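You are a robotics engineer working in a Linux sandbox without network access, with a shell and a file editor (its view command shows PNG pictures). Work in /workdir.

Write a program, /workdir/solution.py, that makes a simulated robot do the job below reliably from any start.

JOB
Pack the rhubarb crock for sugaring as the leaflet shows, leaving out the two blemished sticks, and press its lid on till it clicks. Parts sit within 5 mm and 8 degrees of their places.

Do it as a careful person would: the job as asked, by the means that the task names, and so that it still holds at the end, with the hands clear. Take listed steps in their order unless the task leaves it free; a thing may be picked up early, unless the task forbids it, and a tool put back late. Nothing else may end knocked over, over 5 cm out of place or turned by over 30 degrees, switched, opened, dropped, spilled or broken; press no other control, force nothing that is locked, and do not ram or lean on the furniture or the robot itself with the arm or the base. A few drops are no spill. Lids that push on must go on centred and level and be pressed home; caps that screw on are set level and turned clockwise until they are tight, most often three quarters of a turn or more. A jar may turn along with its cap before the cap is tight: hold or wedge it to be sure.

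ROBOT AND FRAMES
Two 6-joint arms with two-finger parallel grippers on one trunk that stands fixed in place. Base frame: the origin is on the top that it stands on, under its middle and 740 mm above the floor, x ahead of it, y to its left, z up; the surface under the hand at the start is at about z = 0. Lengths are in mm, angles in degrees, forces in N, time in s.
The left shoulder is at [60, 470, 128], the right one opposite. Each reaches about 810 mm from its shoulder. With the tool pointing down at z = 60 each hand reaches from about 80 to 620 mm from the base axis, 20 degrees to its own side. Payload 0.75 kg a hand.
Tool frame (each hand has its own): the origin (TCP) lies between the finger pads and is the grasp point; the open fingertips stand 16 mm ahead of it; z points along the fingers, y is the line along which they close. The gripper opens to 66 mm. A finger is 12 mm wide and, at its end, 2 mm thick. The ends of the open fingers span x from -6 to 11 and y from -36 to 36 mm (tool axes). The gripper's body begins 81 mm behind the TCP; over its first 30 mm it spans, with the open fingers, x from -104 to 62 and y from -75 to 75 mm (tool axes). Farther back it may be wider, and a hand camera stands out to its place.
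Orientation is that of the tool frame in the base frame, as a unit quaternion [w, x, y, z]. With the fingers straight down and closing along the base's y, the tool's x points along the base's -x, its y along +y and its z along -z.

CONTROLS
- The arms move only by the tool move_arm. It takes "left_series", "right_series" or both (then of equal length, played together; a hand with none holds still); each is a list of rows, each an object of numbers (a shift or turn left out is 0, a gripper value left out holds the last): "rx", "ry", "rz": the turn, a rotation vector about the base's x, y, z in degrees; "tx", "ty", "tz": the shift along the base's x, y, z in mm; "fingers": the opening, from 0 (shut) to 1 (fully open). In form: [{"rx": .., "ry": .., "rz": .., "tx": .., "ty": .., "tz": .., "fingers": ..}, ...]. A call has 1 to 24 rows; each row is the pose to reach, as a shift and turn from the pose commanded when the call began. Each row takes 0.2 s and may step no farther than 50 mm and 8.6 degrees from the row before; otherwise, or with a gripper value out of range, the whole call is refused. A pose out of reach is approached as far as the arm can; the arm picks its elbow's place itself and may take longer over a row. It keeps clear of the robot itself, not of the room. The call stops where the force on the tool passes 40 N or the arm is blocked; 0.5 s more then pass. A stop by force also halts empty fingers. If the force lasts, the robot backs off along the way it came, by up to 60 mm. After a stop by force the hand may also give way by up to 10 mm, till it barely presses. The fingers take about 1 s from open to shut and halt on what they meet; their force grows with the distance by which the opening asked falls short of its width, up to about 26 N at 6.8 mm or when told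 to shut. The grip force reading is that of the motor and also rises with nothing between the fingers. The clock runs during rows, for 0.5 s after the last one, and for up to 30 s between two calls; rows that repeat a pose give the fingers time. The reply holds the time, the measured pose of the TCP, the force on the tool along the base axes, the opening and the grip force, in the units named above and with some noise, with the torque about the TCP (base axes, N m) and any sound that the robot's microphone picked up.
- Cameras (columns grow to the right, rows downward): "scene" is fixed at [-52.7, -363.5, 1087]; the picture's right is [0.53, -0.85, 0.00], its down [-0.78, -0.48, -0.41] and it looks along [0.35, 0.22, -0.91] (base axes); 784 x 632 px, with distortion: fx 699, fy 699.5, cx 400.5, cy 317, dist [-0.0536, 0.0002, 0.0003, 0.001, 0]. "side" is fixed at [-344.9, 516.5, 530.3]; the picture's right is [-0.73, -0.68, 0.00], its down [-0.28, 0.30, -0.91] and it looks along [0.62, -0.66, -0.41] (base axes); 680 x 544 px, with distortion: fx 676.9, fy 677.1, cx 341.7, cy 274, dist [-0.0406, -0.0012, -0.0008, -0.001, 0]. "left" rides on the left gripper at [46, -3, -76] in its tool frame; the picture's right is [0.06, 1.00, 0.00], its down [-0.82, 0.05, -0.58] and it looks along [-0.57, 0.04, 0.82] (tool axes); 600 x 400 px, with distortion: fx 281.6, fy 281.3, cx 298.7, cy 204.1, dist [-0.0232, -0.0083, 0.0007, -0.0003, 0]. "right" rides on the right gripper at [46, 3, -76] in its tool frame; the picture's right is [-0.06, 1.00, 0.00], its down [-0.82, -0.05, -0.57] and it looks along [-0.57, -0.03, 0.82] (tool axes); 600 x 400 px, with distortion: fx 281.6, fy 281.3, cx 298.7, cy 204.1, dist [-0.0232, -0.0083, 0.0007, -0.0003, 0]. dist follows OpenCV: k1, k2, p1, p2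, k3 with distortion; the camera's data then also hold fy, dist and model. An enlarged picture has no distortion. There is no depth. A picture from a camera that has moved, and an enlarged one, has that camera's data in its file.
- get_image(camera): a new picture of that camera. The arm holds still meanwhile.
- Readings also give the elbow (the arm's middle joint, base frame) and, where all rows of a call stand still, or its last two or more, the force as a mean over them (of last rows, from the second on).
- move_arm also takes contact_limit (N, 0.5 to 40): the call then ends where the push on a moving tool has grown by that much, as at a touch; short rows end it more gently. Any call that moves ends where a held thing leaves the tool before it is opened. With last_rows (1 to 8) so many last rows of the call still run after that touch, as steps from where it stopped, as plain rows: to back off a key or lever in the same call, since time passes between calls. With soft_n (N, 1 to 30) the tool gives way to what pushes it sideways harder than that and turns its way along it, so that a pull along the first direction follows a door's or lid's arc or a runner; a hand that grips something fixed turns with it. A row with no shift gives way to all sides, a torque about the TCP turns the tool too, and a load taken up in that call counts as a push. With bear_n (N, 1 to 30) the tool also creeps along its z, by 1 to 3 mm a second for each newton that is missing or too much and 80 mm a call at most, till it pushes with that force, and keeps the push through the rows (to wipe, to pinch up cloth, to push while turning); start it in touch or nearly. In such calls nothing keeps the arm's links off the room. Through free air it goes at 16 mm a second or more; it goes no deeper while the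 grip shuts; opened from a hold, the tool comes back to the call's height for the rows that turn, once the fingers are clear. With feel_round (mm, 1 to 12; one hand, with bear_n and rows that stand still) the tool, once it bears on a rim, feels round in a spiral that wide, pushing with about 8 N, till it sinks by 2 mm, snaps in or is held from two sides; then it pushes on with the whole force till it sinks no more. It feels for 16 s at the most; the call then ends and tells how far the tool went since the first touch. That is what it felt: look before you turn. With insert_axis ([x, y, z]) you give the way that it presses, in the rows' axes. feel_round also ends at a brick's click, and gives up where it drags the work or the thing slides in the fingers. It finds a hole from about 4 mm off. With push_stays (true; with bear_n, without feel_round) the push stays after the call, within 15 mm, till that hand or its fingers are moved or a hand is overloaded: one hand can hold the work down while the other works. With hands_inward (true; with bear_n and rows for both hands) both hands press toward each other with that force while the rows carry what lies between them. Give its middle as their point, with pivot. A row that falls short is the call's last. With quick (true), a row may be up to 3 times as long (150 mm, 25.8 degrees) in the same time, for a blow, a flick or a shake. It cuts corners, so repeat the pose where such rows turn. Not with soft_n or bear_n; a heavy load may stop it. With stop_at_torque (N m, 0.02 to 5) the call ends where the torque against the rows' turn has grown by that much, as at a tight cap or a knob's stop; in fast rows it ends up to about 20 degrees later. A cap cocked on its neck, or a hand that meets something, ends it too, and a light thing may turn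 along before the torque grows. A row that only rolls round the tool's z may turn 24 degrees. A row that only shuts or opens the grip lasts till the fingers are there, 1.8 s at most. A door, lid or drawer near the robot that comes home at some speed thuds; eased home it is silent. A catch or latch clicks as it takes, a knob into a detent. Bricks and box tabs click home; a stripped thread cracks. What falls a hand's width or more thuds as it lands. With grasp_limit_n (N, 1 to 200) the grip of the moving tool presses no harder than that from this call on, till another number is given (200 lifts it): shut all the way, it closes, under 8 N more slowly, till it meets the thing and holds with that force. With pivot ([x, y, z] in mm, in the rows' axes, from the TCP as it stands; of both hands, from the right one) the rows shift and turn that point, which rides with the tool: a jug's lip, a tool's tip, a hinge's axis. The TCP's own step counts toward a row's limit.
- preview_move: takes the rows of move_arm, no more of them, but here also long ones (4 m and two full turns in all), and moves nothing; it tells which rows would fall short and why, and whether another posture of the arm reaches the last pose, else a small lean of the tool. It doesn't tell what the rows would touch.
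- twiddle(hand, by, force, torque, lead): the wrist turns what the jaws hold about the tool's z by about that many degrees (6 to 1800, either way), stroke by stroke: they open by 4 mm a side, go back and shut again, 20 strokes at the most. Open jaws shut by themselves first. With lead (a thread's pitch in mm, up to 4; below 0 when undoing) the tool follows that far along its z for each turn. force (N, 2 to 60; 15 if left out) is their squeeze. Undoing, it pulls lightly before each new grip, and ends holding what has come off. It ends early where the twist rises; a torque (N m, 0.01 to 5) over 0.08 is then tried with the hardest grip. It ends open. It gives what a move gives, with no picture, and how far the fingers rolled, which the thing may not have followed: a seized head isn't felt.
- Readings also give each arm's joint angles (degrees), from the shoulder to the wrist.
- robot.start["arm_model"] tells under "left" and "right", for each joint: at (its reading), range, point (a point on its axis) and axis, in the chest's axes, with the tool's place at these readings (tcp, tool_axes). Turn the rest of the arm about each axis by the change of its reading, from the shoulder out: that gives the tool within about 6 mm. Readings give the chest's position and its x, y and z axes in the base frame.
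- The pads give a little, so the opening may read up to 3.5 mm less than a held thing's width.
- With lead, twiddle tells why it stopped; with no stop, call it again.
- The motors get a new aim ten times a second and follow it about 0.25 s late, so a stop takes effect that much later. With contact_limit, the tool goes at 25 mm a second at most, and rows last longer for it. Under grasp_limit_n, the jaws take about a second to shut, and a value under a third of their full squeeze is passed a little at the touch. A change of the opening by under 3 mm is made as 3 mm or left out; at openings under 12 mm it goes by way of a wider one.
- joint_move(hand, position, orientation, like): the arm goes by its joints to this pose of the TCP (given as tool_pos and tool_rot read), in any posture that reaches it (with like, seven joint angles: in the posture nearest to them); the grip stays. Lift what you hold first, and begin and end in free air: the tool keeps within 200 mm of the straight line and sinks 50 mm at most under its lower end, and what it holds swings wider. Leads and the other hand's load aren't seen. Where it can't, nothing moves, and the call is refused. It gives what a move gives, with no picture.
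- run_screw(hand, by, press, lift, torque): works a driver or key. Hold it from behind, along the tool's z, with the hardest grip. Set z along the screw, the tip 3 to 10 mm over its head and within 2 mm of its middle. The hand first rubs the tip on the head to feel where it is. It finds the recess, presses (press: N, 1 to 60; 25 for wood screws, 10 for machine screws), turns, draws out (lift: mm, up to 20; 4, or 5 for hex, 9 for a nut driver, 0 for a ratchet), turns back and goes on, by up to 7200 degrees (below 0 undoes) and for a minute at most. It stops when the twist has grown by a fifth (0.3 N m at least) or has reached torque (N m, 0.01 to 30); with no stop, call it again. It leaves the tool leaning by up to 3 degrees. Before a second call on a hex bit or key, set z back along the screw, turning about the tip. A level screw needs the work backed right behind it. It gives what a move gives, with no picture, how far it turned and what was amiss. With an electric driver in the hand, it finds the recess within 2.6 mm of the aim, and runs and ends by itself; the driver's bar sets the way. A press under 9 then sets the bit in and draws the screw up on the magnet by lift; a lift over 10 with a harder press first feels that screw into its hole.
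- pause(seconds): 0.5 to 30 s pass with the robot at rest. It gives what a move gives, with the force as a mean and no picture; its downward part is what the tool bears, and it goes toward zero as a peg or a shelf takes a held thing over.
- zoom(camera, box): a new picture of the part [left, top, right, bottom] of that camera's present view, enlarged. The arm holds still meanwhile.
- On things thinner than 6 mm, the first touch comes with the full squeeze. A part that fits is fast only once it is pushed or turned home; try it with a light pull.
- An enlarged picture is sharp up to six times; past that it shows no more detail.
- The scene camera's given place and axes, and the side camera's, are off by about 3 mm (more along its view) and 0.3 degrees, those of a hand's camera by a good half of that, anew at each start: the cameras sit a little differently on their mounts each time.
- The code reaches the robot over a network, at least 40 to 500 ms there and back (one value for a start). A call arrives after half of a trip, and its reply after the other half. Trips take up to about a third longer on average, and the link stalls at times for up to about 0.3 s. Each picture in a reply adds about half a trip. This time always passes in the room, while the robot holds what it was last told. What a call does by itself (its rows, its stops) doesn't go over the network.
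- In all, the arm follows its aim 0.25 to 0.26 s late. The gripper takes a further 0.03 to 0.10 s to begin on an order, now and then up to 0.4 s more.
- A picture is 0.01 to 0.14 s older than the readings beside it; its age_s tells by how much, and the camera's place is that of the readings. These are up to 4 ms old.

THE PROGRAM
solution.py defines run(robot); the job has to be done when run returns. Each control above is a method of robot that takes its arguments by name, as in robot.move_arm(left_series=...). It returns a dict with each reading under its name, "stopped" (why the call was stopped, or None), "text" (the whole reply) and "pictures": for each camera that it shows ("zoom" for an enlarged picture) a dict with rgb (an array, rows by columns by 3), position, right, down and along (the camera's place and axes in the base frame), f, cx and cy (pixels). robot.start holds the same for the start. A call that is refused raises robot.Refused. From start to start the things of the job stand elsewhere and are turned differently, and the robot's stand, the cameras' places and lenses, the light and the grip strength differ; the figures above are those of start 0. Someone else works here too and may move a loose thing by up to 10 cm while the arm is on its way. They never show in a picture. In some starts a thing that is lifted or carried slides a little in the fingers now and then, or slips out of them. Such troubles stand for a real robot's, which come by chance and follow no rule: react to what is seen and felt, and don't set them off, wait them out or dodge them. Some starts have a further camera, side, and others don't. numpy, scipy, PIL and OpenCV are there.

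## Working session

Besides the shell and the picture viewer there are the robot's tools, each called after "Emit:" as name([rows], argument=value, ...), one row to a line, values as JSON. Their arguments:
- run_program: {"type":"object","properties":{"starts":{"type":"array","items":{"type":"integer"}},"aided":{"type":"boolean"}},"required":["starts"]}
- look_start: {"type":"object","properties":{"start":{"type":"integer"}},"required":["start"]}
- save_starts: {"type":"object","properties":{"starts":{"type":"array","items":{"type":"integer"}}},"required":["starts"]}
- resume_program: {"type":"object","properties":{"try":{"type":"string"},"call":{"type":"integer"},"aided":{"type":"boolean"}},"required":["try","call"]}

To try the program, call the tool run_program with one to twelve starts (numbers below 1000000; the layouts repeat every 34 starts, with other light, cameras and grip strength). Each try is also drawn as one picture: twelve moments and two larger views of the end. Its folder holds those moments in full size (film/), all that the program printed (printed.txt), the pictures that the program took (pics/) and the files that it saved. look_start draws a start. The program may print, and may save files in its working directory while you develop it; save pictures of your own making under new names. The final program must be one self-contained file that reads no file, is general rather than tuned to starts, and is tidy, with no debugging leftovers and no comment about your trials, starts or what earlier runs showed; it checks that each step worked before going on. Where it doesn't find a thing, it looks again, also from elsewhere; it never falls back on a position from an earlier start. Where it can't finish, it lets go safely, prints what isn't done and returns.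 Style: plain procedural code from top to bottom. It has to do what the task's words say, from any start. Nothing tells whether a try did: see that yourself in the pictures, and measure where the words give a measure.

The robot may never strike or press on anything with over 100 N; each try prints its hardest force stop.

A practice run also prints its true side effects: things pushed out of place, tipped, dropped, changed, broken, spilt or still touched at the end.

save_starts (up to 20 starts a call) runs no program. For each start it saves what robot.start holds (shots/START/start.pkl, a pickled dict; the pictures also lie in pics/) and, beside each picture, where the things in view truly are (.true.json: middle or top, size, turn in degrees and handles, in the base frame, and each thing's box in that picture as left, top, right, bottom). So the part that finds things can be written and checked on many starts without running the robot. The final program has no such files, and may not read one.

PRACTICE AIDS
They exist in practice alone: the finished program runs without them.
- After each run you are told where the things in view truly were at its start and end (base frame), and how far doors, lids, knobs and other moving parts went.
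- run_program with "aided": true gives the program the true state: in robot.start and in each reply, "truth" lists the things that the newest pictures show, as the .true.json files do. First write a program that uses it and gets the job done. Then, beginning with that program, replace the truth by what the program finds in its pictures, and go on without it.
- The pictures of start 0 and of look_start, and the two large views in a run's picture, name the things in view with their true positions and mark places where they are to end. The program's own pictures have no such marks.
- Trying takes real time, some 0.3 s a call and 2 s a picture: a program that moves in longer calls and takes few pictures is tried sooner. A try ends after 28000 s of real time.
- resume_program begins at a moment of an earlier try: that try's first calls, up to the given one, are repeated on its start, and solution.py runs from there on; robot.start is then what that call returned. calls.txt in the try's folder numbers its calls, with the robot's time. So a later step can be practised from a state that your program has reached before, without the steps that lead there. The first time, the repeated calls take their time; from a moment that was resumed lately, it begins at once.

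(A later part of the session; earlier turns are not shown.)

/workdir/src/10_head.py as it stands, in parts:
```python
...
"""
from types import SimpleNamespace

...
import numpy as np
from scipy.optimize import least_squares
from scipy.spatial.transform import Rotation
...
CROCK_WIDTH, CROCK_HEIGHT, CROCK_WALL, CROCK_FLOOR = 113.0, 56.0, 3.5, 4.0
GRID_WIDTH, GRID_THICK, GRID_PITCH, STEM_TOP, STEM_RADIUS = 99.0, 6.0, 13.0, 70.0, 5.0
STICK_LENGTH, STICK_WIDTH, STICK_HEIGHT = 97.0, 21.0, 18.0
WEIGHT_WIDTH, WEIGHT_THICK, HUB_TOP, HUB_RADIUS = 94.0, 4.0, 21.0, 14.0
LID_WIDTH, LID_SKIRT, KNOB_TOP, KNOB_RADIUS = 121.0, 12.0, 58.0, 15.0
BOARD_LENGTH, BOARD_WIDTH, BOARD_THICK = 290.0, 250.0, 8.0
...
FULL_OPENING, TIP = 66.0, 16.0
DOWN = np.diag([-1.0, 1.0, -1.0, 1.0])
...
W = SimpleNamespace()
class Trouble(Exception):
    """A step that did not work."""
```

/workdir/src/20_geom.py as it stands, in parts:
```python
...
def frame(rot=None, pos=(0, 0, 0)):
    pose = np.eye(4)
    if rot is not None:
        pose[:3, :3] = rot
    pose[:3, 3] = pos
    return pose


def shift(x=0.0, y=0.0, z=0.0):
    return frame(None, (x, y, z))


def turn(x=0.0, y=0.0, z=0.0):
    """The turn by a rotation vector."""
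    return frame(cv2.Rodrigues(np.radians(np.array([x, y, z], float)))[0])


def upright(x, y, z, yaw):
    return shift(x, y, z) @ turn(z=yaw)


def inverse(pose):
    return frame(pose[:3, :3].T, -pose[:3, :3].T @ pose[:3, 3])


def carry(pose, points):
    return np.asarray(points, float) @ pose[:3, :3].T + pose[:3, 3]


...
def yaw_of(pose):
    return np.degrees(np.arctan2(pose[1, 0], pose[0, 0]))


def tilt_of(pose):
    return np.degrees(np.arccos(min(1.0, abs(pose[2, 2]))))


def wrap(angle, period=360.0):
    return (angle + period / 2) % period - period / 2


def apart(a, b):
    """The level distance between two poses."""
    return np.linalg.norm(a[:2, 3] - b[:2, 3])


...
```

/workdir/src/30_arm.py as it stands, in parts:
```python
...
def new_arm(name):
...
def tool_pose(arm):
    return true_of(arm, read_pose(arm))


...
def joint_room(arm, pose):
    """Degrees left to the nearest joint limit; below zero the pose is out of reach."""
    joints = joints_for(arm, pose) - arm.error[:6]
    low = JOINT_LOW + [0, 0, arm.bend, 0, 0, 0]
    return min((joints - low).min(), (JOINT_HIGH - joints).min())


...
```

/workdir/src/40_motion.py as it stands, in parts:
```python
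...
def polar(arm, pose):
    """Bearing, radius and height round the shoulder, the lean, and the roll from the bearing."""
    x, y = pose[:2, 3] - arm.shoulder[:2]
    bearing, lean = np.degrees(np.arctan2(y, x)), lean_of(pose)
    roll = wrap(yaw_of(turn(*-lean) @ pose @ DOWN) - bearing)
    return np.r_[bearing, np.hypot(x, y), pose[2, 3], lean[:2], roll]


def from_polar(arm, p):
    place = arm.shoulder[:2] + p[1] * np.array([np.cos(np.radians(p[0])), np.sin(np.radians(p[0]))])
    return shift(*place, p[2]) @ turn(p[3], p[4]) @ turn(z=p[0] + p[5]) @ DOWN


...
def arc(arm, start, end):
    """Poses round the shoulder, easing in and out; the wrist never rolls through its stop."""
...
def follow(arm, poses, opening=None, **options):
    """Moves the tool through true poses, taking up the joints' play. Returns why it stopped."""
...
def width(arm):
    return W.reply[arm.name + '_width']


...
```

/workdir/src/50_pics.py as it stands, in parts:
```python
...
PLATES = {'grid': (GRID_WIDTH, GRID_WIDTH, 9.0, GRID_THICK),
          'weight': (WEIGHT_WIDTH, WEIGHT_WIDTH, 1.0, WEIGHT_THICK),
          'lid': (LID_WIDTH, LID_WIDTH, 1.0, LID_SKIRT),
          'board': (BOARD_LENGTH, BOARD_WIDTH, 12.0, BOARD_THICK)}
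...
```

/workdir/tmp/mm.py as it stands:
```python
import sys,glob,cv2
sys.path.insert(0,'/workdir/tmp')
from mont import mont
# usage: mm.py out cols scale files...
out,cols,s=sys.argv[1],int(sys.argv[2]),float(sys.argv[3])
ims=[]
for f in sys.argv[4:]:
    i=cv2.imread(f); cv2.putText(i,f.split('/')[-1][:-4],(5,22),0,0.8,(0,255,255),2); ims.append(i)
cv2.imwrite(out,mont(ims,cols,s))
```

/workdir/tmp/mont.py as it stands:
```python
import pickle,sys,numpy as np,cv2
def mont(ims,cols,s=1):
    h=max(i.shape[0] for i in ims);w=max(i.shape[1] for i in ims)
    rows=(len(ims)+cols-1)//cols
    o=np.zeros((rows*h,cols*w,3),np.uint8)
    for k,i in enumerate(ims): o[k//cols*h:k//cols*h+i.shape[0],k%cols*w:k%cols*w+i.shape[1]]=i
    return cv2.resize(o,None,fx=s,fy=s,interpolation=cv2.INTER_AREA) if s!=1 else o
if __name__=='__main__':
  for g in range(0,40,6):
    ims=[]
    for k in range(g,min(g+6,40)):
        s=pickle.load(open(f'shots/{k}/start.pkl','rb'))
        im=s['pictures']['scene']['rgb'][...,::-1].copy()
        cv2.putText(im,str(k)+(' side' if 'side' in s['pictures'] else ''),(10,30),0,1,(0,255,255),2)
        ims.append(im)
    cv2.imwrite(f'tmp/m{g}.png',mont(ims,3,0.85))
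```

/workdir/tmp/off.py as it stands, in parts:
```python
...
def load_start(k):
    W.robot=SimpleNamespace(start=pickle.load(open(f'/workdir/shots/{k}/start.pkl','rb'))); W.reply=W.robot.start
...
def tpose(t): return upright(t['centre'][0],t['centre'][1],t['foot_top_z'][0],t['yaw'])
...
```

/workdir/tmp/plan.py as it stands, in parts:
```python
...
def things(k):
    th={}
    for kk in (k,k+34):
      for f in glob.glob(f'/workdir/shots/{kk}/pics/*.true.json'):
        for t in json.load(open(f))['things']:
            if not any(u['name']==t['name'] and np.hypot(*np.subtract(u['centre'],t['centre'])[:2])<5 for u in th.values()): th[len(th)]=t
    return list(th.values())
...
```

View /workdir/start0/pics/000_scene.png

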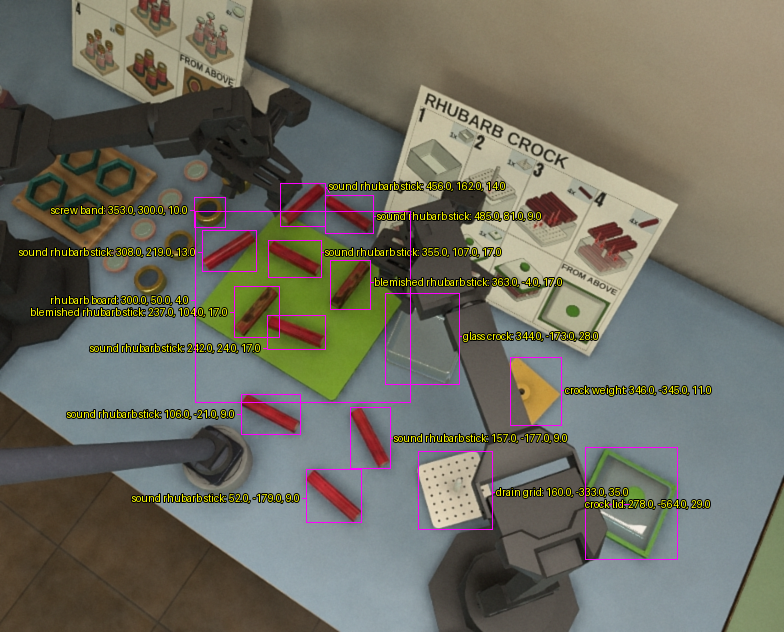

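```bash
cd /workdir && python3 tmp/plan.py; ls runs/007_start2 runs/007_start2/pics; cat runs/007_start2/dev.txt; nproc; free -g
```

```text
{('drain grid', (99.0, 99.0, 70.0)), ('rhubarb board', (290.0, 250.0, 8.0)), ('rhubarb crock leaflet', (420.0, 193.0, 265.0)), ('sound rhubarb stick', (97.0, 21.0, 18.0)), ('blemished rhubarb stick', (93.0, 21.0, 18.0)), ('crock weight', (94.0, 94.0, 21.0)), ('glass jar lid', (44.0, 44.0, 16.0)), ('screw band', (51.0, 52.0, 20.0)), ('crock lid', (121.0, 121.0, 58.0)), ('glass crock', (113.0, 113.0, 56.0)), ('filled jam jar', (60.0, 52.0, 74.0))}
runs/007_start2:
calls.txt
dev.txt
film
film.png
log.pkl
pics
printed.txt
solution.py

runs/007_start2/pics:
000_left.json
000_left.png
000_right.json
000_right.png
000_scene.json
000_scene.png
000_side.json
000_side.png
004_zoom.json
004_zoom.png
007_zoom.json
007_zoom.png
011_zoom.json
011_zoom.png
014_zoom.json
014_zoom.png
016_zoom.json
016_zoom.png
019_zoom.json
019_zoom.png
025_zoom.json
025_zoom.png
031_zoom.json
031_zoom.png
033_zoom.json
033_zoom.png
038_zoom.json
038_zoom.png
048_zoom.json
048_zoom.png
060_zoom.json
060_zoom.png
066_zoom.json
066_zoom.png
070_zoom.json
070_zoom.png
076_zoom.json
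076_zoom.png
082_zoom.json
082_zoom.png
087_zoom.json
087_zoom.png
grid [ 0.92 10.52  5.36  1.77 -1.08 -2.02] 0.9583333333333334 92 0.10360636999999995 [0.1]
[-0.23  0.47  0.33 -0.44  0.98 -2.07  0.    0.02  0.    2.48 -0.73 -0.17 -0.01  0.07 -0.09  0.1  -0.08 -0.36  0.11 -0.05 -0.23  0.02 -0.01  0.01 -0.  ]
grid [ 0.45  0.94 -0.65  0.2  -0.07 -0.1 ] 0.9583333333333334 92 0.10657937999999989 [0.1, 0.06]
[-0.31  0.38  0.38 -0.44  1.18 -2.19 -0.01  0.03  0.    3.11 -0.14  0.01  0.    0.07 -0.07  0.08 -0.37 -0.18 -0.03 -0.24 -0.12 -0.01 -0.02 -0.01 -0.  ]
grid [-0.44  1.08 -0.17 -0.46 -0.05 -0.12] 0.9583333333333334 92 0.14914819 [0.1, 0.07, 0.07]
[-0.62  0.04  0.23 -0.15  1.64 -2.57  0.    0.02 -0.    4.01 -0.33 -0.86 -0.04 -0.07 -0.37  0.3  -0.58 -0.3   0.68 -0.37 -0.19  0.16 -0.03 -0.01 -0.  ]
grid [ 0.01 -0.64 -0.03 -0.17 -0.26 -0.06] 0.9583333333333334 92 0.14210678 [0.1, 0.07, 0.07, 0.06]
[-0.07 -0.29  0.11 -0.24  2.08 -1.81  0.02  0.01  0.    5.22 -0.54 -1.27  0.01  0.03 -1.05  0.83 -0.43  0.07  1.23 -0.28  0.05  0.28 -0.03 -0.04 -0.  ]
60 True [-0.56 -0.36  0.77 -0.17 -0.04 -0.32] 19 [{'name': 'glass crock', 'centre': [278.0, -151.0, 28.0], 'size': [113.0, 113.0, 56.0], 'yaw': -77.0, 'tilt': 0, 'foot_top_z': [0.0, 56.0]}] [-4.9, -8.0, -1.1]
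45 True [-0.13  0.46  1.03  0.19 -0.23  0.02] 24 [{'name': 'glass crock', 'centre': [278.0, -151.0, 28.0], 'size': [113.0, 113.0, 56.0], 'yaw': -77.0, 'tilt': 0, 'foot_top_z': [0.0, 56.0]}] [0.4, 0.8, -2.5]
35 True [-0.26 -0.63 -0.51 -0.08  0.21  0.01] 26 [{'name': 'glass crock', 'centre': [278.0, -151.0, 28.0], 'size': [113.0, 113.0, 56.0], 'yaw': -77.0, 'tilt': 0, 'foot_top_z': [0.0, 56.0]}] [0.8, -0.5, 4.3]
25 True [-0.5   0.36  0.56  0.05 -0.02 -0.22] 30 [{'name': 'glass crock', 'centre': [278.0, -151.0, 28.0], 'size': [113.0, 113.0, 56.0], 'yaw': -78.0, 'tilt': 0, 'foot_top_z': [0.0, 56.0]}] [-0.8, -2.2, -4.0]
15 False [ 2.59 -0.23  1.46  0.06 -0.13 -0.23] 38 [{'name': 'glass crock', 'centre': [276.0, -145.0, 28.0], 'size': [113.0, 113.0, 56.0], 'yaw': -77.0, 'tilt': 0, 'foot_top_z': [0.0, 56.0]}] [6.7, 9.0, -2.9]
60 False [-0.22 -1.    0.35 -0.08  0.02  0.13] 48 [{'name': 'glass crock', 'centre': [276.0, -145.0, 28.0], 'size': [113.0, 113.0, 56.0], 'yaw': -77.0, 'tilt': 0, 'foot_top_z': [0.0, 56.0]}] [-1.7, -3.1, 0.5]
45 True [-0.69 -0.09 -0.65  0.08  0.03  0.03] 53 [{'name': 'glass crock', 'centre': [276.0, -145.0, 28.0], 'size': [113.0, 113.0, 56.0], 'yaw': -77.0, 'tilt': 0, 'foot_top_z': [0.0, 56.0]}] [0.9, 3.1, -3.8]
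35 True [ 0.05 -0.01  1.01 -0.33  0.07  0.02] 56 [{'name': 'glass crock', 'centre': [276.0, -145.0, 28.0], 'size': [113.0, 113.0, 56.0], 'yaw': -77.0, 'tilt': 0, 'foot_top_z': [0.0, 56.0]}] [0.7, 0.2, 3.4]
25 True [-0.15 -0.18  0.94  0.17 -0.05 -0.05] 61 [{'name': 'glass crock', 'centre': [276.0, -145.0, 28.0], 'size': [113.0, 113.0, 56.0], 'yaw': -77.0, 'tilt': 0, 'foot_top_z': [0.0, 56.0]}] [3.1, 6.5, -4.0]
15 True [-0.19  0.41  0.74  0.18 -0.22 -0.31] 66 [{'name': 'glass crock', 'centre': [277.0, -144.0, 28.0], 'size': [113.0, 113.0, 56.0], 'yaw': -77.0, 'tilt': 0, 'foot_top_z': [0.0, 56.0]}] [-4.8, -8.9, -0.1]
2
               total        used        free      shared  buff/cache   available
Mem:               3           0           3           0           0           3
Swap:              0           0           0
```

View /workdir/tmp/a.png

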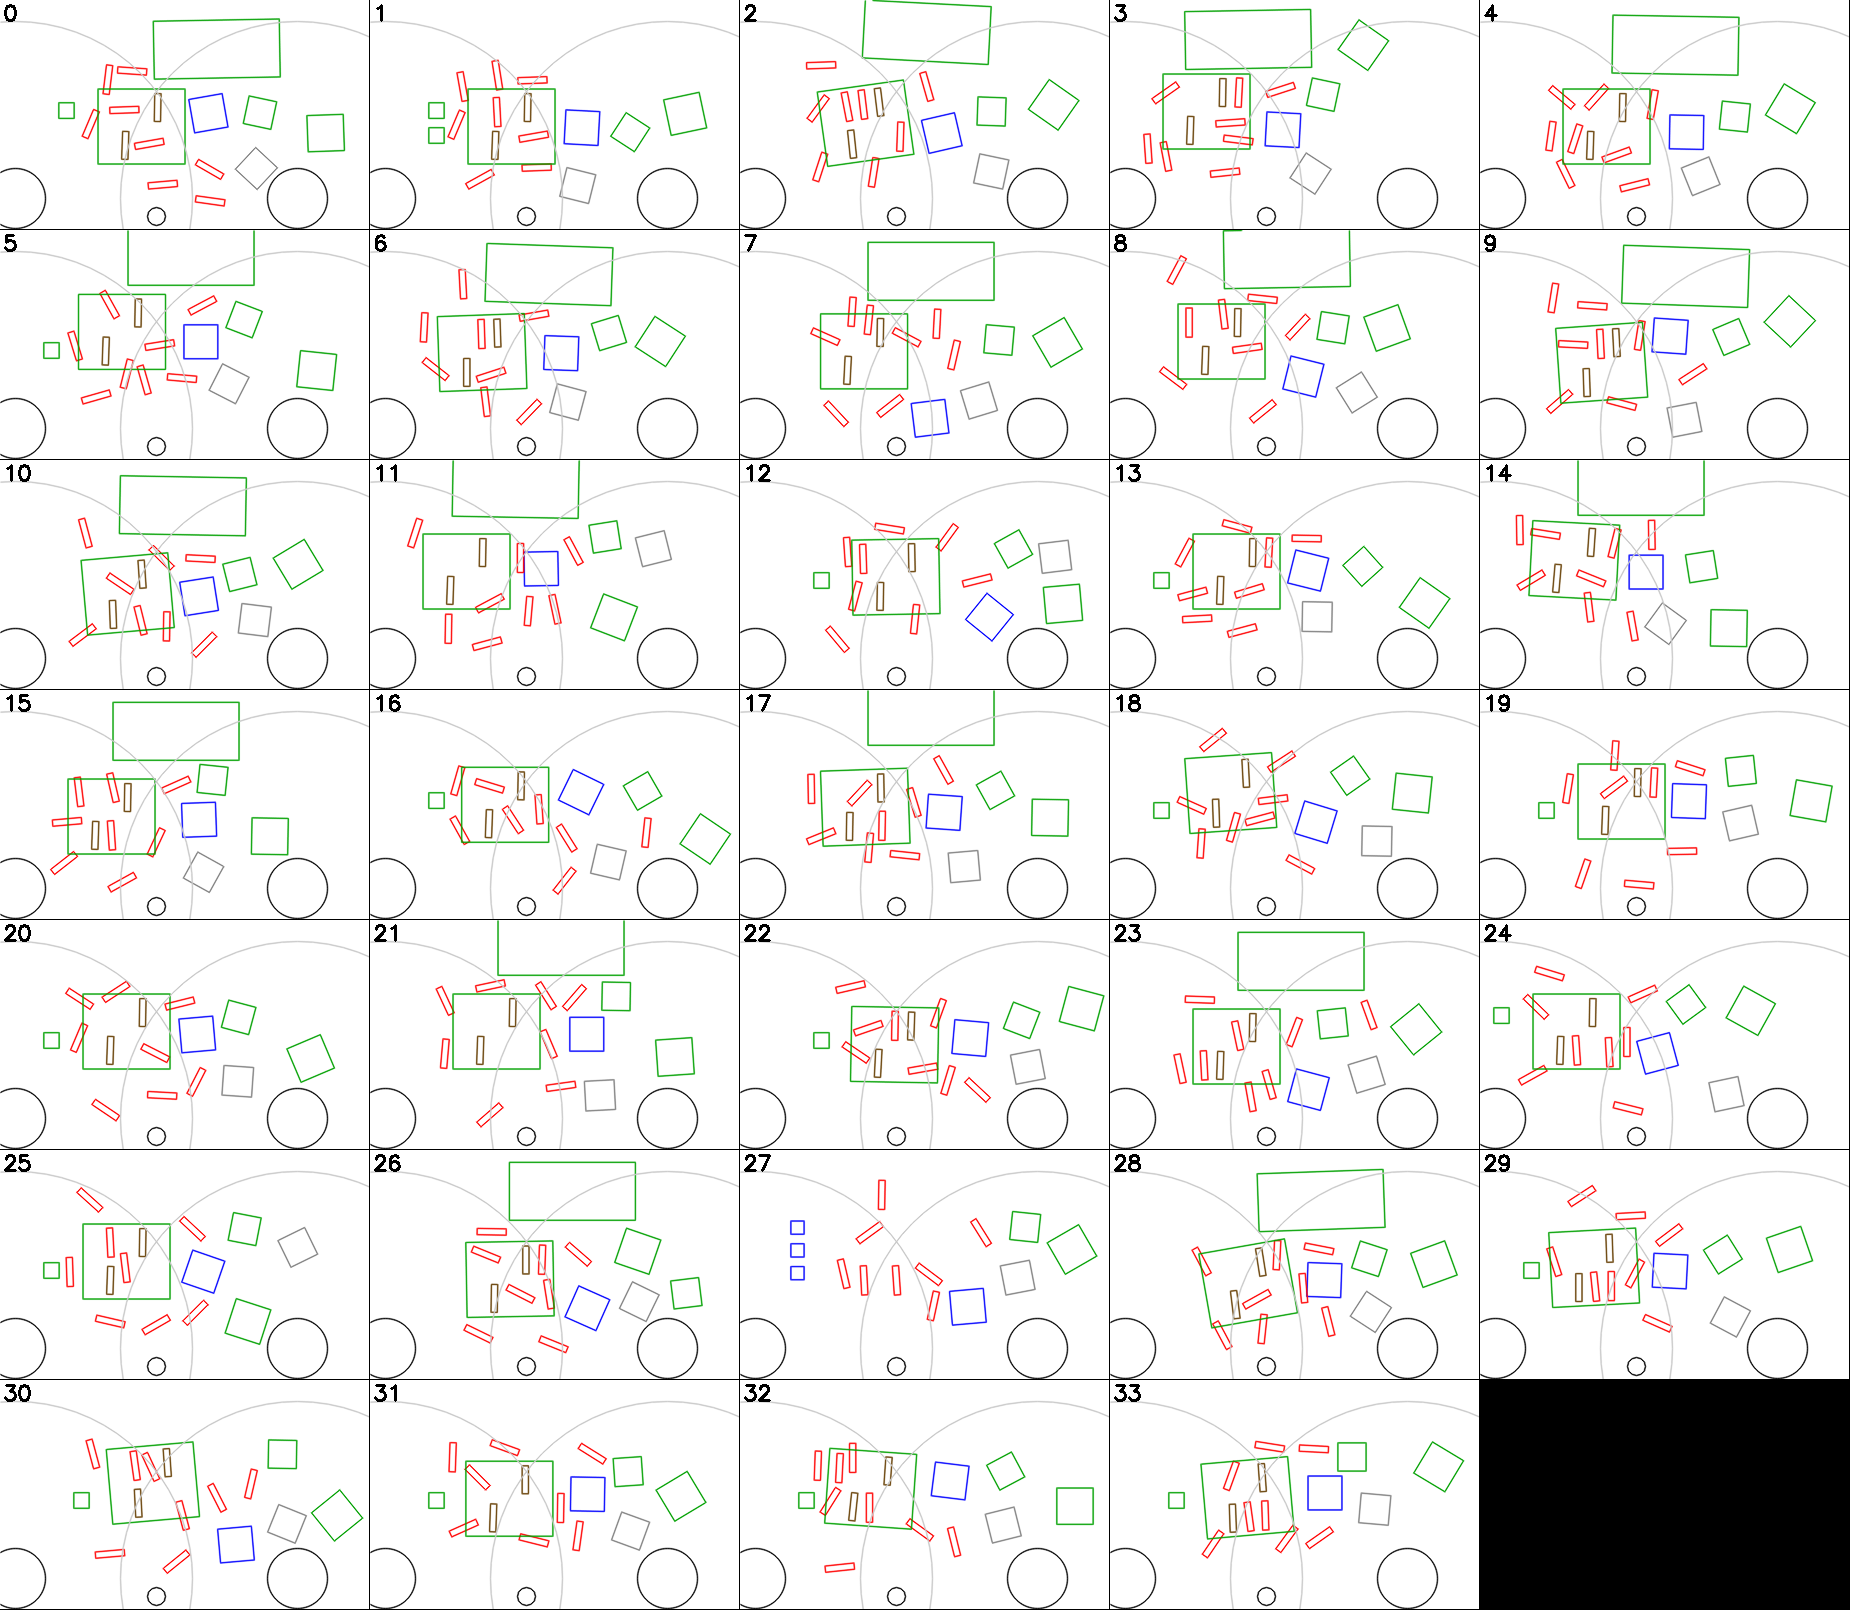

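```bash
cd /workdir && python3 tmp/mm.py tmp/a.png 2 1.3 runs/007_start2/pics/014_zoom.png runs/007_start2/pics/016_zoom.png runs/007_start2/pics/019_zoom.png runs/007_start2/pics/087_zoom.png; tail -5 runs/007_start2/calls.txt | cut -c1-200; cat runs/007_start2/printed.txt | head -30
```

```text
66 97.7 s zoom
67 99.7 s move_arm
68 104.1 s move_arm
69 106.0 s move_arm
70 106.5 s zoom
```

View /workdir/tmp/a.png

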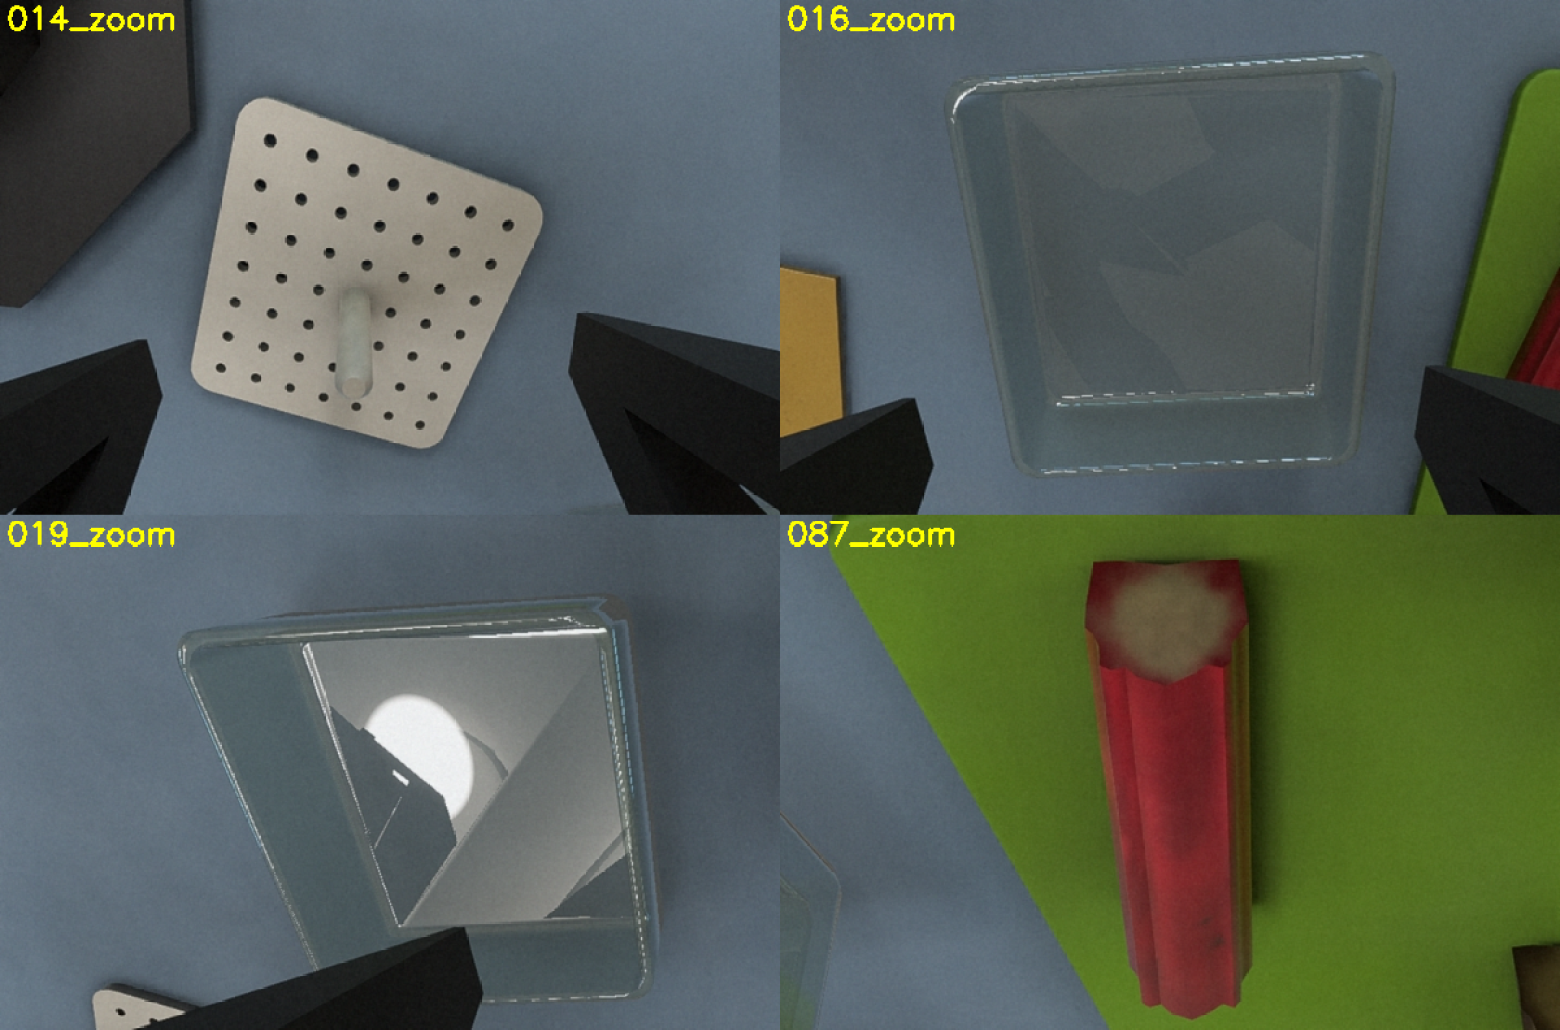

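```bash
cd /workdir && cat > src/55_body.py <<'EOF'
# ---------------------------------------------------------------- room for the hand

FINGER_X = 2.3
# Up a finger from its tip: height, half width, and the inner and outer face's setback.
FINGER_PROFILE = np.array([(0, 6, 0, 2), (30, 18, 2, 15), (45, 24, 3.5, 21), (60, 31, 4.5, 25), (76, 34, 5, 27)])
# The rail, its bracket, the camera and the wrist as boxes in tool axes.
HAND_BOXES = [((-45, -78, -120), (45, 78, -80)), ((-110, -25, -140), (-40, 25, -80)),
              ((35, -15, -95), (64, 15, -65)), ((-45, -40, -230), (45, 40, -120))]
# The tool in a grip's frame, which lies between the fingertips with z up and the camera behind.
HAND = shift(FINGER_X, 0, TIP) @ DOWN
# Things as prisms: length, width, corner radius and height.
STEM = (2 * STEM_RADIUS, 2 * STEM_RADIUS, STEM_RADIUS, CROCK_FLOOR + STEM_TOP)
PRISMS = {'crock': [(CROCK_WIDTH, CROCK_WIDTH, 9, CROCK_HEIGHT), STEM],
          'grid': [PLATES['grid'], STEM],
          'weight': [PLATES['weight'], (2 * HUB_RADIUS, 2 * HUB_RADIUS, HUB_RADIUS, HUB_TOP)],
          'lid': [PLATES['lid'], (112, 112, 10, 46), (2 * KNOB_RADIUS, 2 * KNOB_RADIUS, KNOB_RADIUS, KNOB_TOP)],
          'board': [PLATES['board']],
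          'stick': [(STICK_LENGTH, STICK_WIDTH, 1, STICK_HEIGHT)],
          'blemished': [(STICK_LENGTH, STICK_WIDTH, 1, STICK_HEIGHT)],
          'leaflet': [(20, 430, 1, 310)],
          'mast foot': [(100, 100, 50, 92)], 'mast': [(44, 44, 22, 700)], 'arm foot': [(205, 205, 90, 30), (130, 130, 65, 190)]}


def finger_corners(side, opening):
    return np.array([(FINGER_X + end * half, side * (opening / 2 + back), TIP - height)
                     for height, half, *backs in FINGER_PROFILE for back in backs for end in (-1, 1)])


def box_points(low, high, spacing):
    axes = [np.linspace(a, b, int((b - a) / spacing) + 2) for a, b in zip(low, high)]
    points = np.stack(np.meshgrid(*axes), -1).reshape(-1, 3)
    return points[((points == low) | (points == high)).any(1)]


@lru_cache
def hand_points(opening):
    """Points all over the hand, in tool axes."""
    points = [box_points(low, high, 22) for low, high in HAND_BOXES]
    for height in np.r_[0:20:4, 20:77:8]:
        half, *backs = (np.interp(height, FINGER_PROFILE[:, 0], FINGER_PROFILE[:, k]) for k in (1, 2, 3))
        points += [[(FINGER_X + across * half, side * (opening / 2 + back), TIP - height)]
                   for across in (-1, -0.5, 0, 0.5, 1) for back in backs for side in (-1, 1)]
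    return np.vstack(points)


def part_points(kind):
    """Points all over a part's main body, in its own frame."""
    length, breadth, _, height = PRISMS[kind][0]
    return box_points((-length / 2, -breadth / 2, 0), (length / 2, breadth / 2, height), 12)


def distance_to(part, points):
    """Each point's distance from the part; below zero inside it."""
    def outside(excess):
        return np.linalg.norm(np.maximum(excess, 0), axis=1) + np.minimum(excess.max(1), 0)

    local = carry(inverse(part.pose), points)
    return np.min([outside(np.c_[outside(np.abs(local[:, :2]) - (length / 2 - radius, breadth / 2 - radius)) - radius,
                                 local[:, 2] - height])
                   for length, breadth, radius, height in PRISMS[part.kind]], 0)


def clearance(points, *ignored):
    """The least distance from the points to the known things, up to 60 mm."""
    least = 60.0
    for part in W.parts:
        reach = max(np.hypot(*prism[:2]) / 2 + prism[3] for prism in PRISMS[part.kind]) + 60
        near = points[np.linalg.norm(points - part.pose[:3, 3], axis=1) < reach]
        if len(near) and not any(part is other for other in ignored):
            least = min(least, distance_to(part, near).min())
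    return least


def room_at(arm, pose, opening=FULL_OPENING):
    """The clearance of the hand and its load; far below zero where the arm cannot get there."""
    if joint_room(arm, pose) < 0:
        return -100.0
    points = hand_points(round(opening))
    if arm.load:
        points = np.vstack([points, carry(arm.load.held, part_points(arm.load.kind))])
    points = carry(pose, points)
    return min(clearance(points, arm.load), points[:, 2].min())


def new_part(kind, pose):
    part = SimpleNamespace(kind=kind, pose=pose, held=None, misses=0)
    W.parts.append(part)
    return part


def parts_of(kind):
    return [part for part in W.parts if part.kind == kind]


def forget(part):
    W.parts = [other for other in W.parts if other is not part]


def resting(x, y, yaw):
    """The pose of a stick that lies at that place on the table, the board or the board's edge."""
    flat = upright(x, y, 0, yaw)
    sole = np.array([(a, b, 0) for a in np.linspace(-48, 48, 49) for b in (-9, -3, 3, 9)])
    raised = np.zeros(len(sole), bool)
    for board in parts_of('board'):
        raised |= distance_to(board, carry(flat, sole)) < 0
    if raised.all() or not raised.any():
        return shift(z=BOARD_THICK * raised.all()) @ flat
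    z, along, across = linprog([1, 0, 0], -np.c_[np.ones(len(sole)), sole[:, :2]], -BOARD_THICK * raised,
                               bounds=(None, None)).x
    return shift(z=z) @ flat @ turn(np.degrees(np.arctan(across)), -np.degrees(np.arctan(along)))


EOF
cat > src/60_plan.py <<'EOF'
# ---------------------------------------------------------------- planning

TRAVEL_HEIGHT = 175.0
# A stick for the crock is held this far from its middle, where the hand fits between
# the stem and the wall, with the fingertips this far above its underside.
END_GRIP, GRIP_HEIGHT = 31.7, 4.5
# For each kind of part: the height of the fingertips on it, the width that they close on,
# and how far behind and above the grip the hand looks at it.
GRIPS = {'stick': (GRIP_HEIGHT, STICK_WIDTH, END_GRIP, 70), 'grid': (45, 2 * STEM_RADIUS, 35, 65),
         'weight': (7, 2 * HUB_RADIUS, 35, 85), 'lid': (46, 2 * KNOB_RADIUS, 50, 75)}


def drawn_in(arm, pose, radius=1e3):
    """The pose at travel height, as near to the shoulder as that needs."""
    p = polar(arm, pose)
    p[1:3] = min(p[1], radius), max(p[2], TRAVEL_HEIGHT)
    while p[1] > 300 and joint_room(arm, from_polar(arm, p)) < 8:
        p[1] -= 10
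    return from_polar(arm, p)


def travel(arm, goal, opening=None):
    """Goes through free air to the goal by the shortest of a few routes that is clear."""
    start, span = tool_pose(arm), max(width(arm), opening or 0)
    wanted = min(30, room_at(arm, start, span), room_at(arm, goal, span)) - 3
    raised, inner = ([drawn_in(arm, pose, radius) for pose in (start, goal)] for radius in (1e3, 300))
    best = None
    for stops in ([], raised[:1], raised[1:], raised, [raised[0], inner[0], raised[1]],
                  [raised[0], inner[1], raised[1]], [raised[0], *inner, raised[1]]):
        route = [pose for a, b in zip([start] + stops, stops + [goal]) for pose in arc(arm, a, b)]
        room = min(room_at(arm, pose, span) for pose in route)
        if best is None or room > best[0]:
            best = room, route
        if room >= wanted:
            break
    stopped = follow(arm, best[1], opening)
    if stopped or apart(tool_pose(arm), goal) > 15:
        raise Trouble(f'the {arm.name} arm was stopped on its way ({stopped})')


def park(arm, bearing=20.0):
    """Swings the arm outward, clear of the work."""
    goal = from_polar(arm, [bearing * np.sign(arm.shoulder[1]), 260, 300, 0, 0, 0])
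    if apart(tool_pose(arm), goal) > 20:
        travel(arm, goal)


def look_pose(part, grip):
    """Where the hand looks at a part before it goes down to the grip."""
    behind, above = GRIPS[part.kind][2:]
    return part.pose @ grip @ shift(-behind - grip[0, 3] * np.sign(grip[0, 0]), 0, above) @ HAND


def grip_choices(kind, for_crock):
    """Grips in the part's frame with their openings, each with a price, the cheapest first."""
    height, size = GRIPS[kind][:2]
    if kind != 'stick':
        choices = [(abs(wrap(yaw - 45, 90)) / 10 + abs(pitch) / 2, yaw, 0, pitch, 0, size + 20)
                   for yaw in range(0, 360, 15) for pitch in (0, -8, 8, -16, 16)]
    elif for_crock:
        choices = [((38 - opening) / 4, yaw, -END_GRIP, 0, 0, opening) for yaw in (0, 180) for opening in (38, 31)]
    else:
        choices = [(abs(along + 12) / 20 + abs(pitch) / 10 + abs(roll) / 4 + (38 - opening) / 4, yaw, along, pitch, roll, opening)
                   for yaw in (0, 180) for along in (-42, -32, -16, 0, 16, 32, 42) for opening in (38, 31, 27)
                   for pitch in (-32, -24, -16, -8, 0, 8, 16, 24, 32) for roll in (-21, -14, -7, 0, 7, 14, 21)]
    return [(price, turn(z=yaw) @ shift(along, 0, height + 6 * np.sin(np.radians(abs(pitch))) * (kind == 'stick'))
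             @ turn(x=roll) @ turn(y=pitch), opening)
            for price, yaw, along, pitch, roll, opening in sorted(choices)]


def best_grip(arm, part, for_crock=False):
    """The grip with the best balance of room, reach and uprightness, or None."""
    best = None
    for price, grip, opening in grip_choices(part.kind, for_crock):
        if best and price >= best.price:
            break
        pose, above = part.pose @ grip @ HAND, look_pose(part, grip)
        reach = min(joint_room(arm, pose), joint_room(arm, above))
        if reach < 3:
            continue
        points = carry(pose, hand_points(opening))
        room = min(clearance(points, part, *parts_of('board')), room_at(arm, above) - 8)
        price += 1.5 * max(0, 6 - room) + 0.15 * max(0, 20 - reach) + abs(polar(arm, pose)[5]) / 200
        if room > (3 if for_crock else -3) and (not best or price < best.price):
            best = SimpleNamespace(arm=arm, pose=grip, opening=opening, price=price, room=room)
    return best


def free_spot(arm, stick):
    """A level place where the arm can lay its stick and the right hand can take it for the crock."""
    spots = []
    for x, y, yaw in product(range(110, 460, 15), range(-420, 130, 15), range(0, 360, 30)):
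        flat = upright(x, y, 0, yaw)
        spots.append((np.hypot(x - 250, y + 20) + abs(polar(arm, flat @ DOWN)[5]) / 3, flat))
    sole, others = part_points('stick'), parts_of('board') + [stick]
    for margin in (16, 8):
        for _, flat in sorted(spots, key=lambda spot: spot[0]):
            points = carry(flat, sole)
            edge = np.concatenate([distance_to(board, points * (1, 1, 0) - (0, 0, 20)) for board in parts_of('board')] + [[]])
            if not ((edge < -3).all() or (edge > 6).all()) or clearance(points, *others) < margin:
                continue
            spot = SimpleNamespace(kind='stick', pose=resting(*flat[:2, 3], yaw_of(flat)))
            tool = spot.pose @ inverse(stick.held)
            if min(joint_room(arm, tool), joint_room(arm, shift(z=60) @ tool)) < 8:
                continue
            if clearance(carry(tool, hand_points(38)), *others) < margin / 2:
                continue
            grip = best_grip(W.right, spot, for_crock=True)
            if grip and grip.price < 48 / margin:
                return spot.pose
    raise Trouble('there is no free place to lay a stick')


EOF
sed -i 's/^from types import SimpleNamespace/from functools import lru_cache\nfrom itertools import product\nfrom types import SimpleNamespace/; s/import least_squares/import least_squares, linprog/' src/10_head.py
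cat > tmp/ptest.py <<'EOF'
from off import *
from plan import things
import time
KIND={'glass crock':'crock','drain grid':'grid','crock weight':'weight','crock lid':'lid','rhubarb board':'board','sound rhubarb stick':'stick','blemished rhubarb stick':'blemished'}
def world(k):
    load_start(k); W.parts=[]; W.right=new_arm('right'); W.left=new_arm('left')
    new_part('mast foot',np.eye(4)); new_part('mast',shift(z=90)@turn(y=-15))
    for y in (470,-470): new_part('arm foot',shift(60,y))
    th=things(k)
    for t in sorted(th,key=lambda t:'board' not in t['name']):
        if t['name'] in KIND:
            p=new_part(KIND[t['name']],tpose(t)); p.t=t
            if 'stick' in t['name']: p.pose=resting(*t['centre'][:2],t['yaw'])
        elif 'leaflet' in t['name']:
            new_part('leaflet',upright(*t['centre'][:2],0,t['yaw']+90)@shift(-96.5)@turn(y=30)@shift(10))
    return th
if __name__=='__main__':
  for k in range(34):
    world(k); t0=time.time(); out=[]
    for s in parts_of('stick'):
        c=carry(s.pose,[0,0,9])[2]
        if abs(c-s.t['centre'][2])>1.2 or abs(tilt_of(s.pose)-s.t['tilt'])>2: out.append(f"[rest {c:.1f}/{s.t['centre'][2]} {tilt_of(s.pose):.0f}/{s.t['tilt']}]")
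        g=best_grip(W.right,s,True)
        if g: out.append('D'); continue
        gs=[g for g in (best_grip(a,s) for a in (W.right,W.left)) if g]
        if not gs: out.append(f'NONE{s.t["centre"]}'); continue
        g=min(gs,key=lambda g:g.price)
        out.append(g.arm.name[0]+('' if g.price<3 else f'({g.price:.0f} room{g.room:.0f} tilt{tilt_of(g.pose):.0f} o{g.opening} at{s.t["centre"][:2]})'))
    for kind in('grid','weight','lid'):
        for p in parts_of(kind):
            g=best_grip(W.right,p)
            if not g or g.price>2: out.append(f'{kind}:{g and (round(g.price),round(tilt_of(g.pose)),round(g.room))}')
    print(k,' '.join(out),f'{time.time()-t0:.1f}s')
EOF
cd tmp && python3 ptest.py
```

```text
0 l D D D l D [rest 12.2/13.0 24/9] l l 2.2s
1 [rest 9.0/13.0 0/28] D l l D l [rest 9.0/13.0 0/31] l l r 2.1s
2 [rest 12.2/14.0 24/9] l D D l l l l D 2.4s
3 l D D l l l l l 2.5s
4 [rest 9.0/13.0 0/30] l l D l D l l [rest 13.8/15.0 17/19] D 2.6s
5 l D l D l D l D 1.5s
6 l l D l l l l D 2.6s
7 D D l D l l l D 2.5s
8 l D D l l l D r(4 room13 tilt24 o38 at[492.0, 13.0]) 2.4s
9 l l l D l l l D 2.5s
10 l D D D l D l D 1.3s
11 l D D D l [rest 9.0/9.0 0/170] l(7 room7 tilt16 o38 at[395.0, 20.0]) l D 6.3s
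12 l l D D l l(4 room35 tilt16 o38 at[493.0, 23.0]) [rest 9.0/12.0 0/25] l D 1.9s
13 l D [rest 9.0/9.0 0/166] l D D l [rest 12.2/13.0 24/8] l D 2.0s
14 l D l D l l l l 2.7s
15 D l l D l D l l 2.7s
16 l D D D l D l D 1.3s
17 l D D [rest 9.0/9.0 0/166] D D l [rest 9.0/9.0 0/165] l [rest 12.2/14.0 24/12] r(4 room7 tilt16 o38 at[347.0, -58.0]) 2.5s
18 l D l D l l D r 2.1s
19 l l D r(7 room6 tilt21 o38 at[73.0, -9.0]) l D l D 4.4s
20 D D D l l l l D 1.9s
21 l D D D [rest 12.2/13.0 24/9] l l D D 1.6s
22 l D D D l l D [rest 16.6/17.0 18/0] D 1.0s
23 l D D D l [rest 9.0/9.0 0/166] l l D 1.8s
24 l l l l l l l l 3.7s
25 l D l D l l l D 2.1s
26 l D D D l D l D 0.9s
27 [rest 9.0/17.0 0/0] l [rest 9.0/17.0 0/0] D [rest 9.0/17.0 0/0] D [rest 9.0/15.0 0/6] D [rest 9.0/17.0 0/0] l l l(5 room26 tilt32 o38 at[572.0, 49.0]) D 1.9s
28 l D D D [rest 9.0/11.0 0/134] r(4 room6 tilt24 o38 at[261.0, -123.0]) D D l 2.8s
29 D l l D l l l(3 room22 tilt24 o38 at[502.0, 19.0]) D 2.1s
30 l [rest 9.0/9.0 0/166] l D D r l D D 1.3s
31 l D r l l D l D 2.0s
32 l l D D l l [rest 9.0/9.0 0/166] l l 2.6s
33 l D D r(3 room34 tilt24 o38 at[499.0, -11.0]) l D D D 1.4s
```

```bash
cd /workdir/tmp && cat > t1.py <<'EOF'
from ptest import *
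import json
ims=[]
for k in range(40):
    th={}
    for f in glob.glob(f'/workdir/shots/{k}/pics/*.true.json'):
        for t in json.load(open(f))['things']:
            if 'stick' in t['name'] and t['tilt']>14: th[tuple(t['centre'])]=t
    world(k%34)
    for t in th.values():
        b=parts_of('board'); d=distance_to(b[0],np.array([[*t['centre'][:2],-20]]))[0] if b else None
        print(k,t['name'][:5],t['centre'],t['size'],t['yaw'],t['tilt'],t['foot_top_z'],d and round(d,1))
print(t)
EOF
python3 t1.py
```

```text
1 sound [163.0, -34.0, 13.0] [97.0, 21.0, 18.0] 92.0 28 [0.0, 26.0] 12.0
1 sound [433.0, 213.0, 13.0] [97.0, 21.0, 18.0] 10.0 31 [0.0, 26.0] 24.1
4 sound [142.0, 236.0, 13.0] [97.0, 21.0, 18.0] -154.0 30 [0.0, 26.0] 33.1
4 sound [373.0, -54.0, 15.0] [97.0, 21.0, 18.0] 170.0 19 [0.0, 29.0] 9.0
11 sound [395.0, 20.0, 9.0] [97.0, 21.0, 18.0] 180.0 170 [-2.0, 20.0] 35.0
12 sound [415.0, 163.0, 12.0] [97.0, 21.0, 18.0] 4.0 25 [0.0, 25.0] 14.5
13 sound [192.0, 231.0, 9.0] [97.0, 21.0, 18.0] 93.0 166 [-2.0, 20.0] 33.0
15 sound [214.0, 1.0, 16.0] [97.0, 21.0, 18.0] -25.0 15 [0.0, 33.0] 4.0
17 sound [171.0, -28.0, 9.0] [97.0, 21.0, 18.0] 84.0 166 [-2.0, 20.0] 39.5
17 sound [392.0, 284.0, 9.0] [97.0, 21.0, 18.0] -179.0 165 [-3.0, 20.0] 32.8
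23 sound [456.0, 222.0, 9.0] [97.0, 21.0, 18.0] -92.0 166 [-2.0, 20.0] 31.0
28 sound [261.0, -123.0, 11.0] [97.0, 21.0, 18.0] 5.0 134 [-3.0, 24.0] 33.4
30 sound [475.0, 212.0, 9.0] [97.0, 21.0, 18.0] -165.0 166 [-2.0, 20.0] 45.8
32 sound [436.0, 262.0, 9.0] [97.0, 21.0, 18.0] 178.0 166 [-2.0, 20.0] 35.9
35 sound [163.0, -34.0, 13.0] [97.0, 21.0, 18.0] 92.0 28 [0.0, 26.0] 12.0
35 sound [433.0, 213.0, 13.0] [97.0, 21.0, 18.0] 10.0 31 [0.0, 26.0] 24.1
38 sound [142.0, 236.0, 13.0] [97.0, 21.0, 18.0] -154.0 30 [0.0, 26.0] 33.1
38 sound [373.0, -54.0, 15.0] [97.0, 21.0, 18.0] 170.0 19 [0.0, 29.0] 9.0
{'name': 'rhubarb crock leaflet', 'centre': [634.0, -115.0, 133.0], 'size': [420.0, 193.0, 265.0], 'yaw': -90.0, 'tilt': 0, 'foot_top_z': [0.0, 265.0], 'box': [-22, 215, 296, 424]}
```

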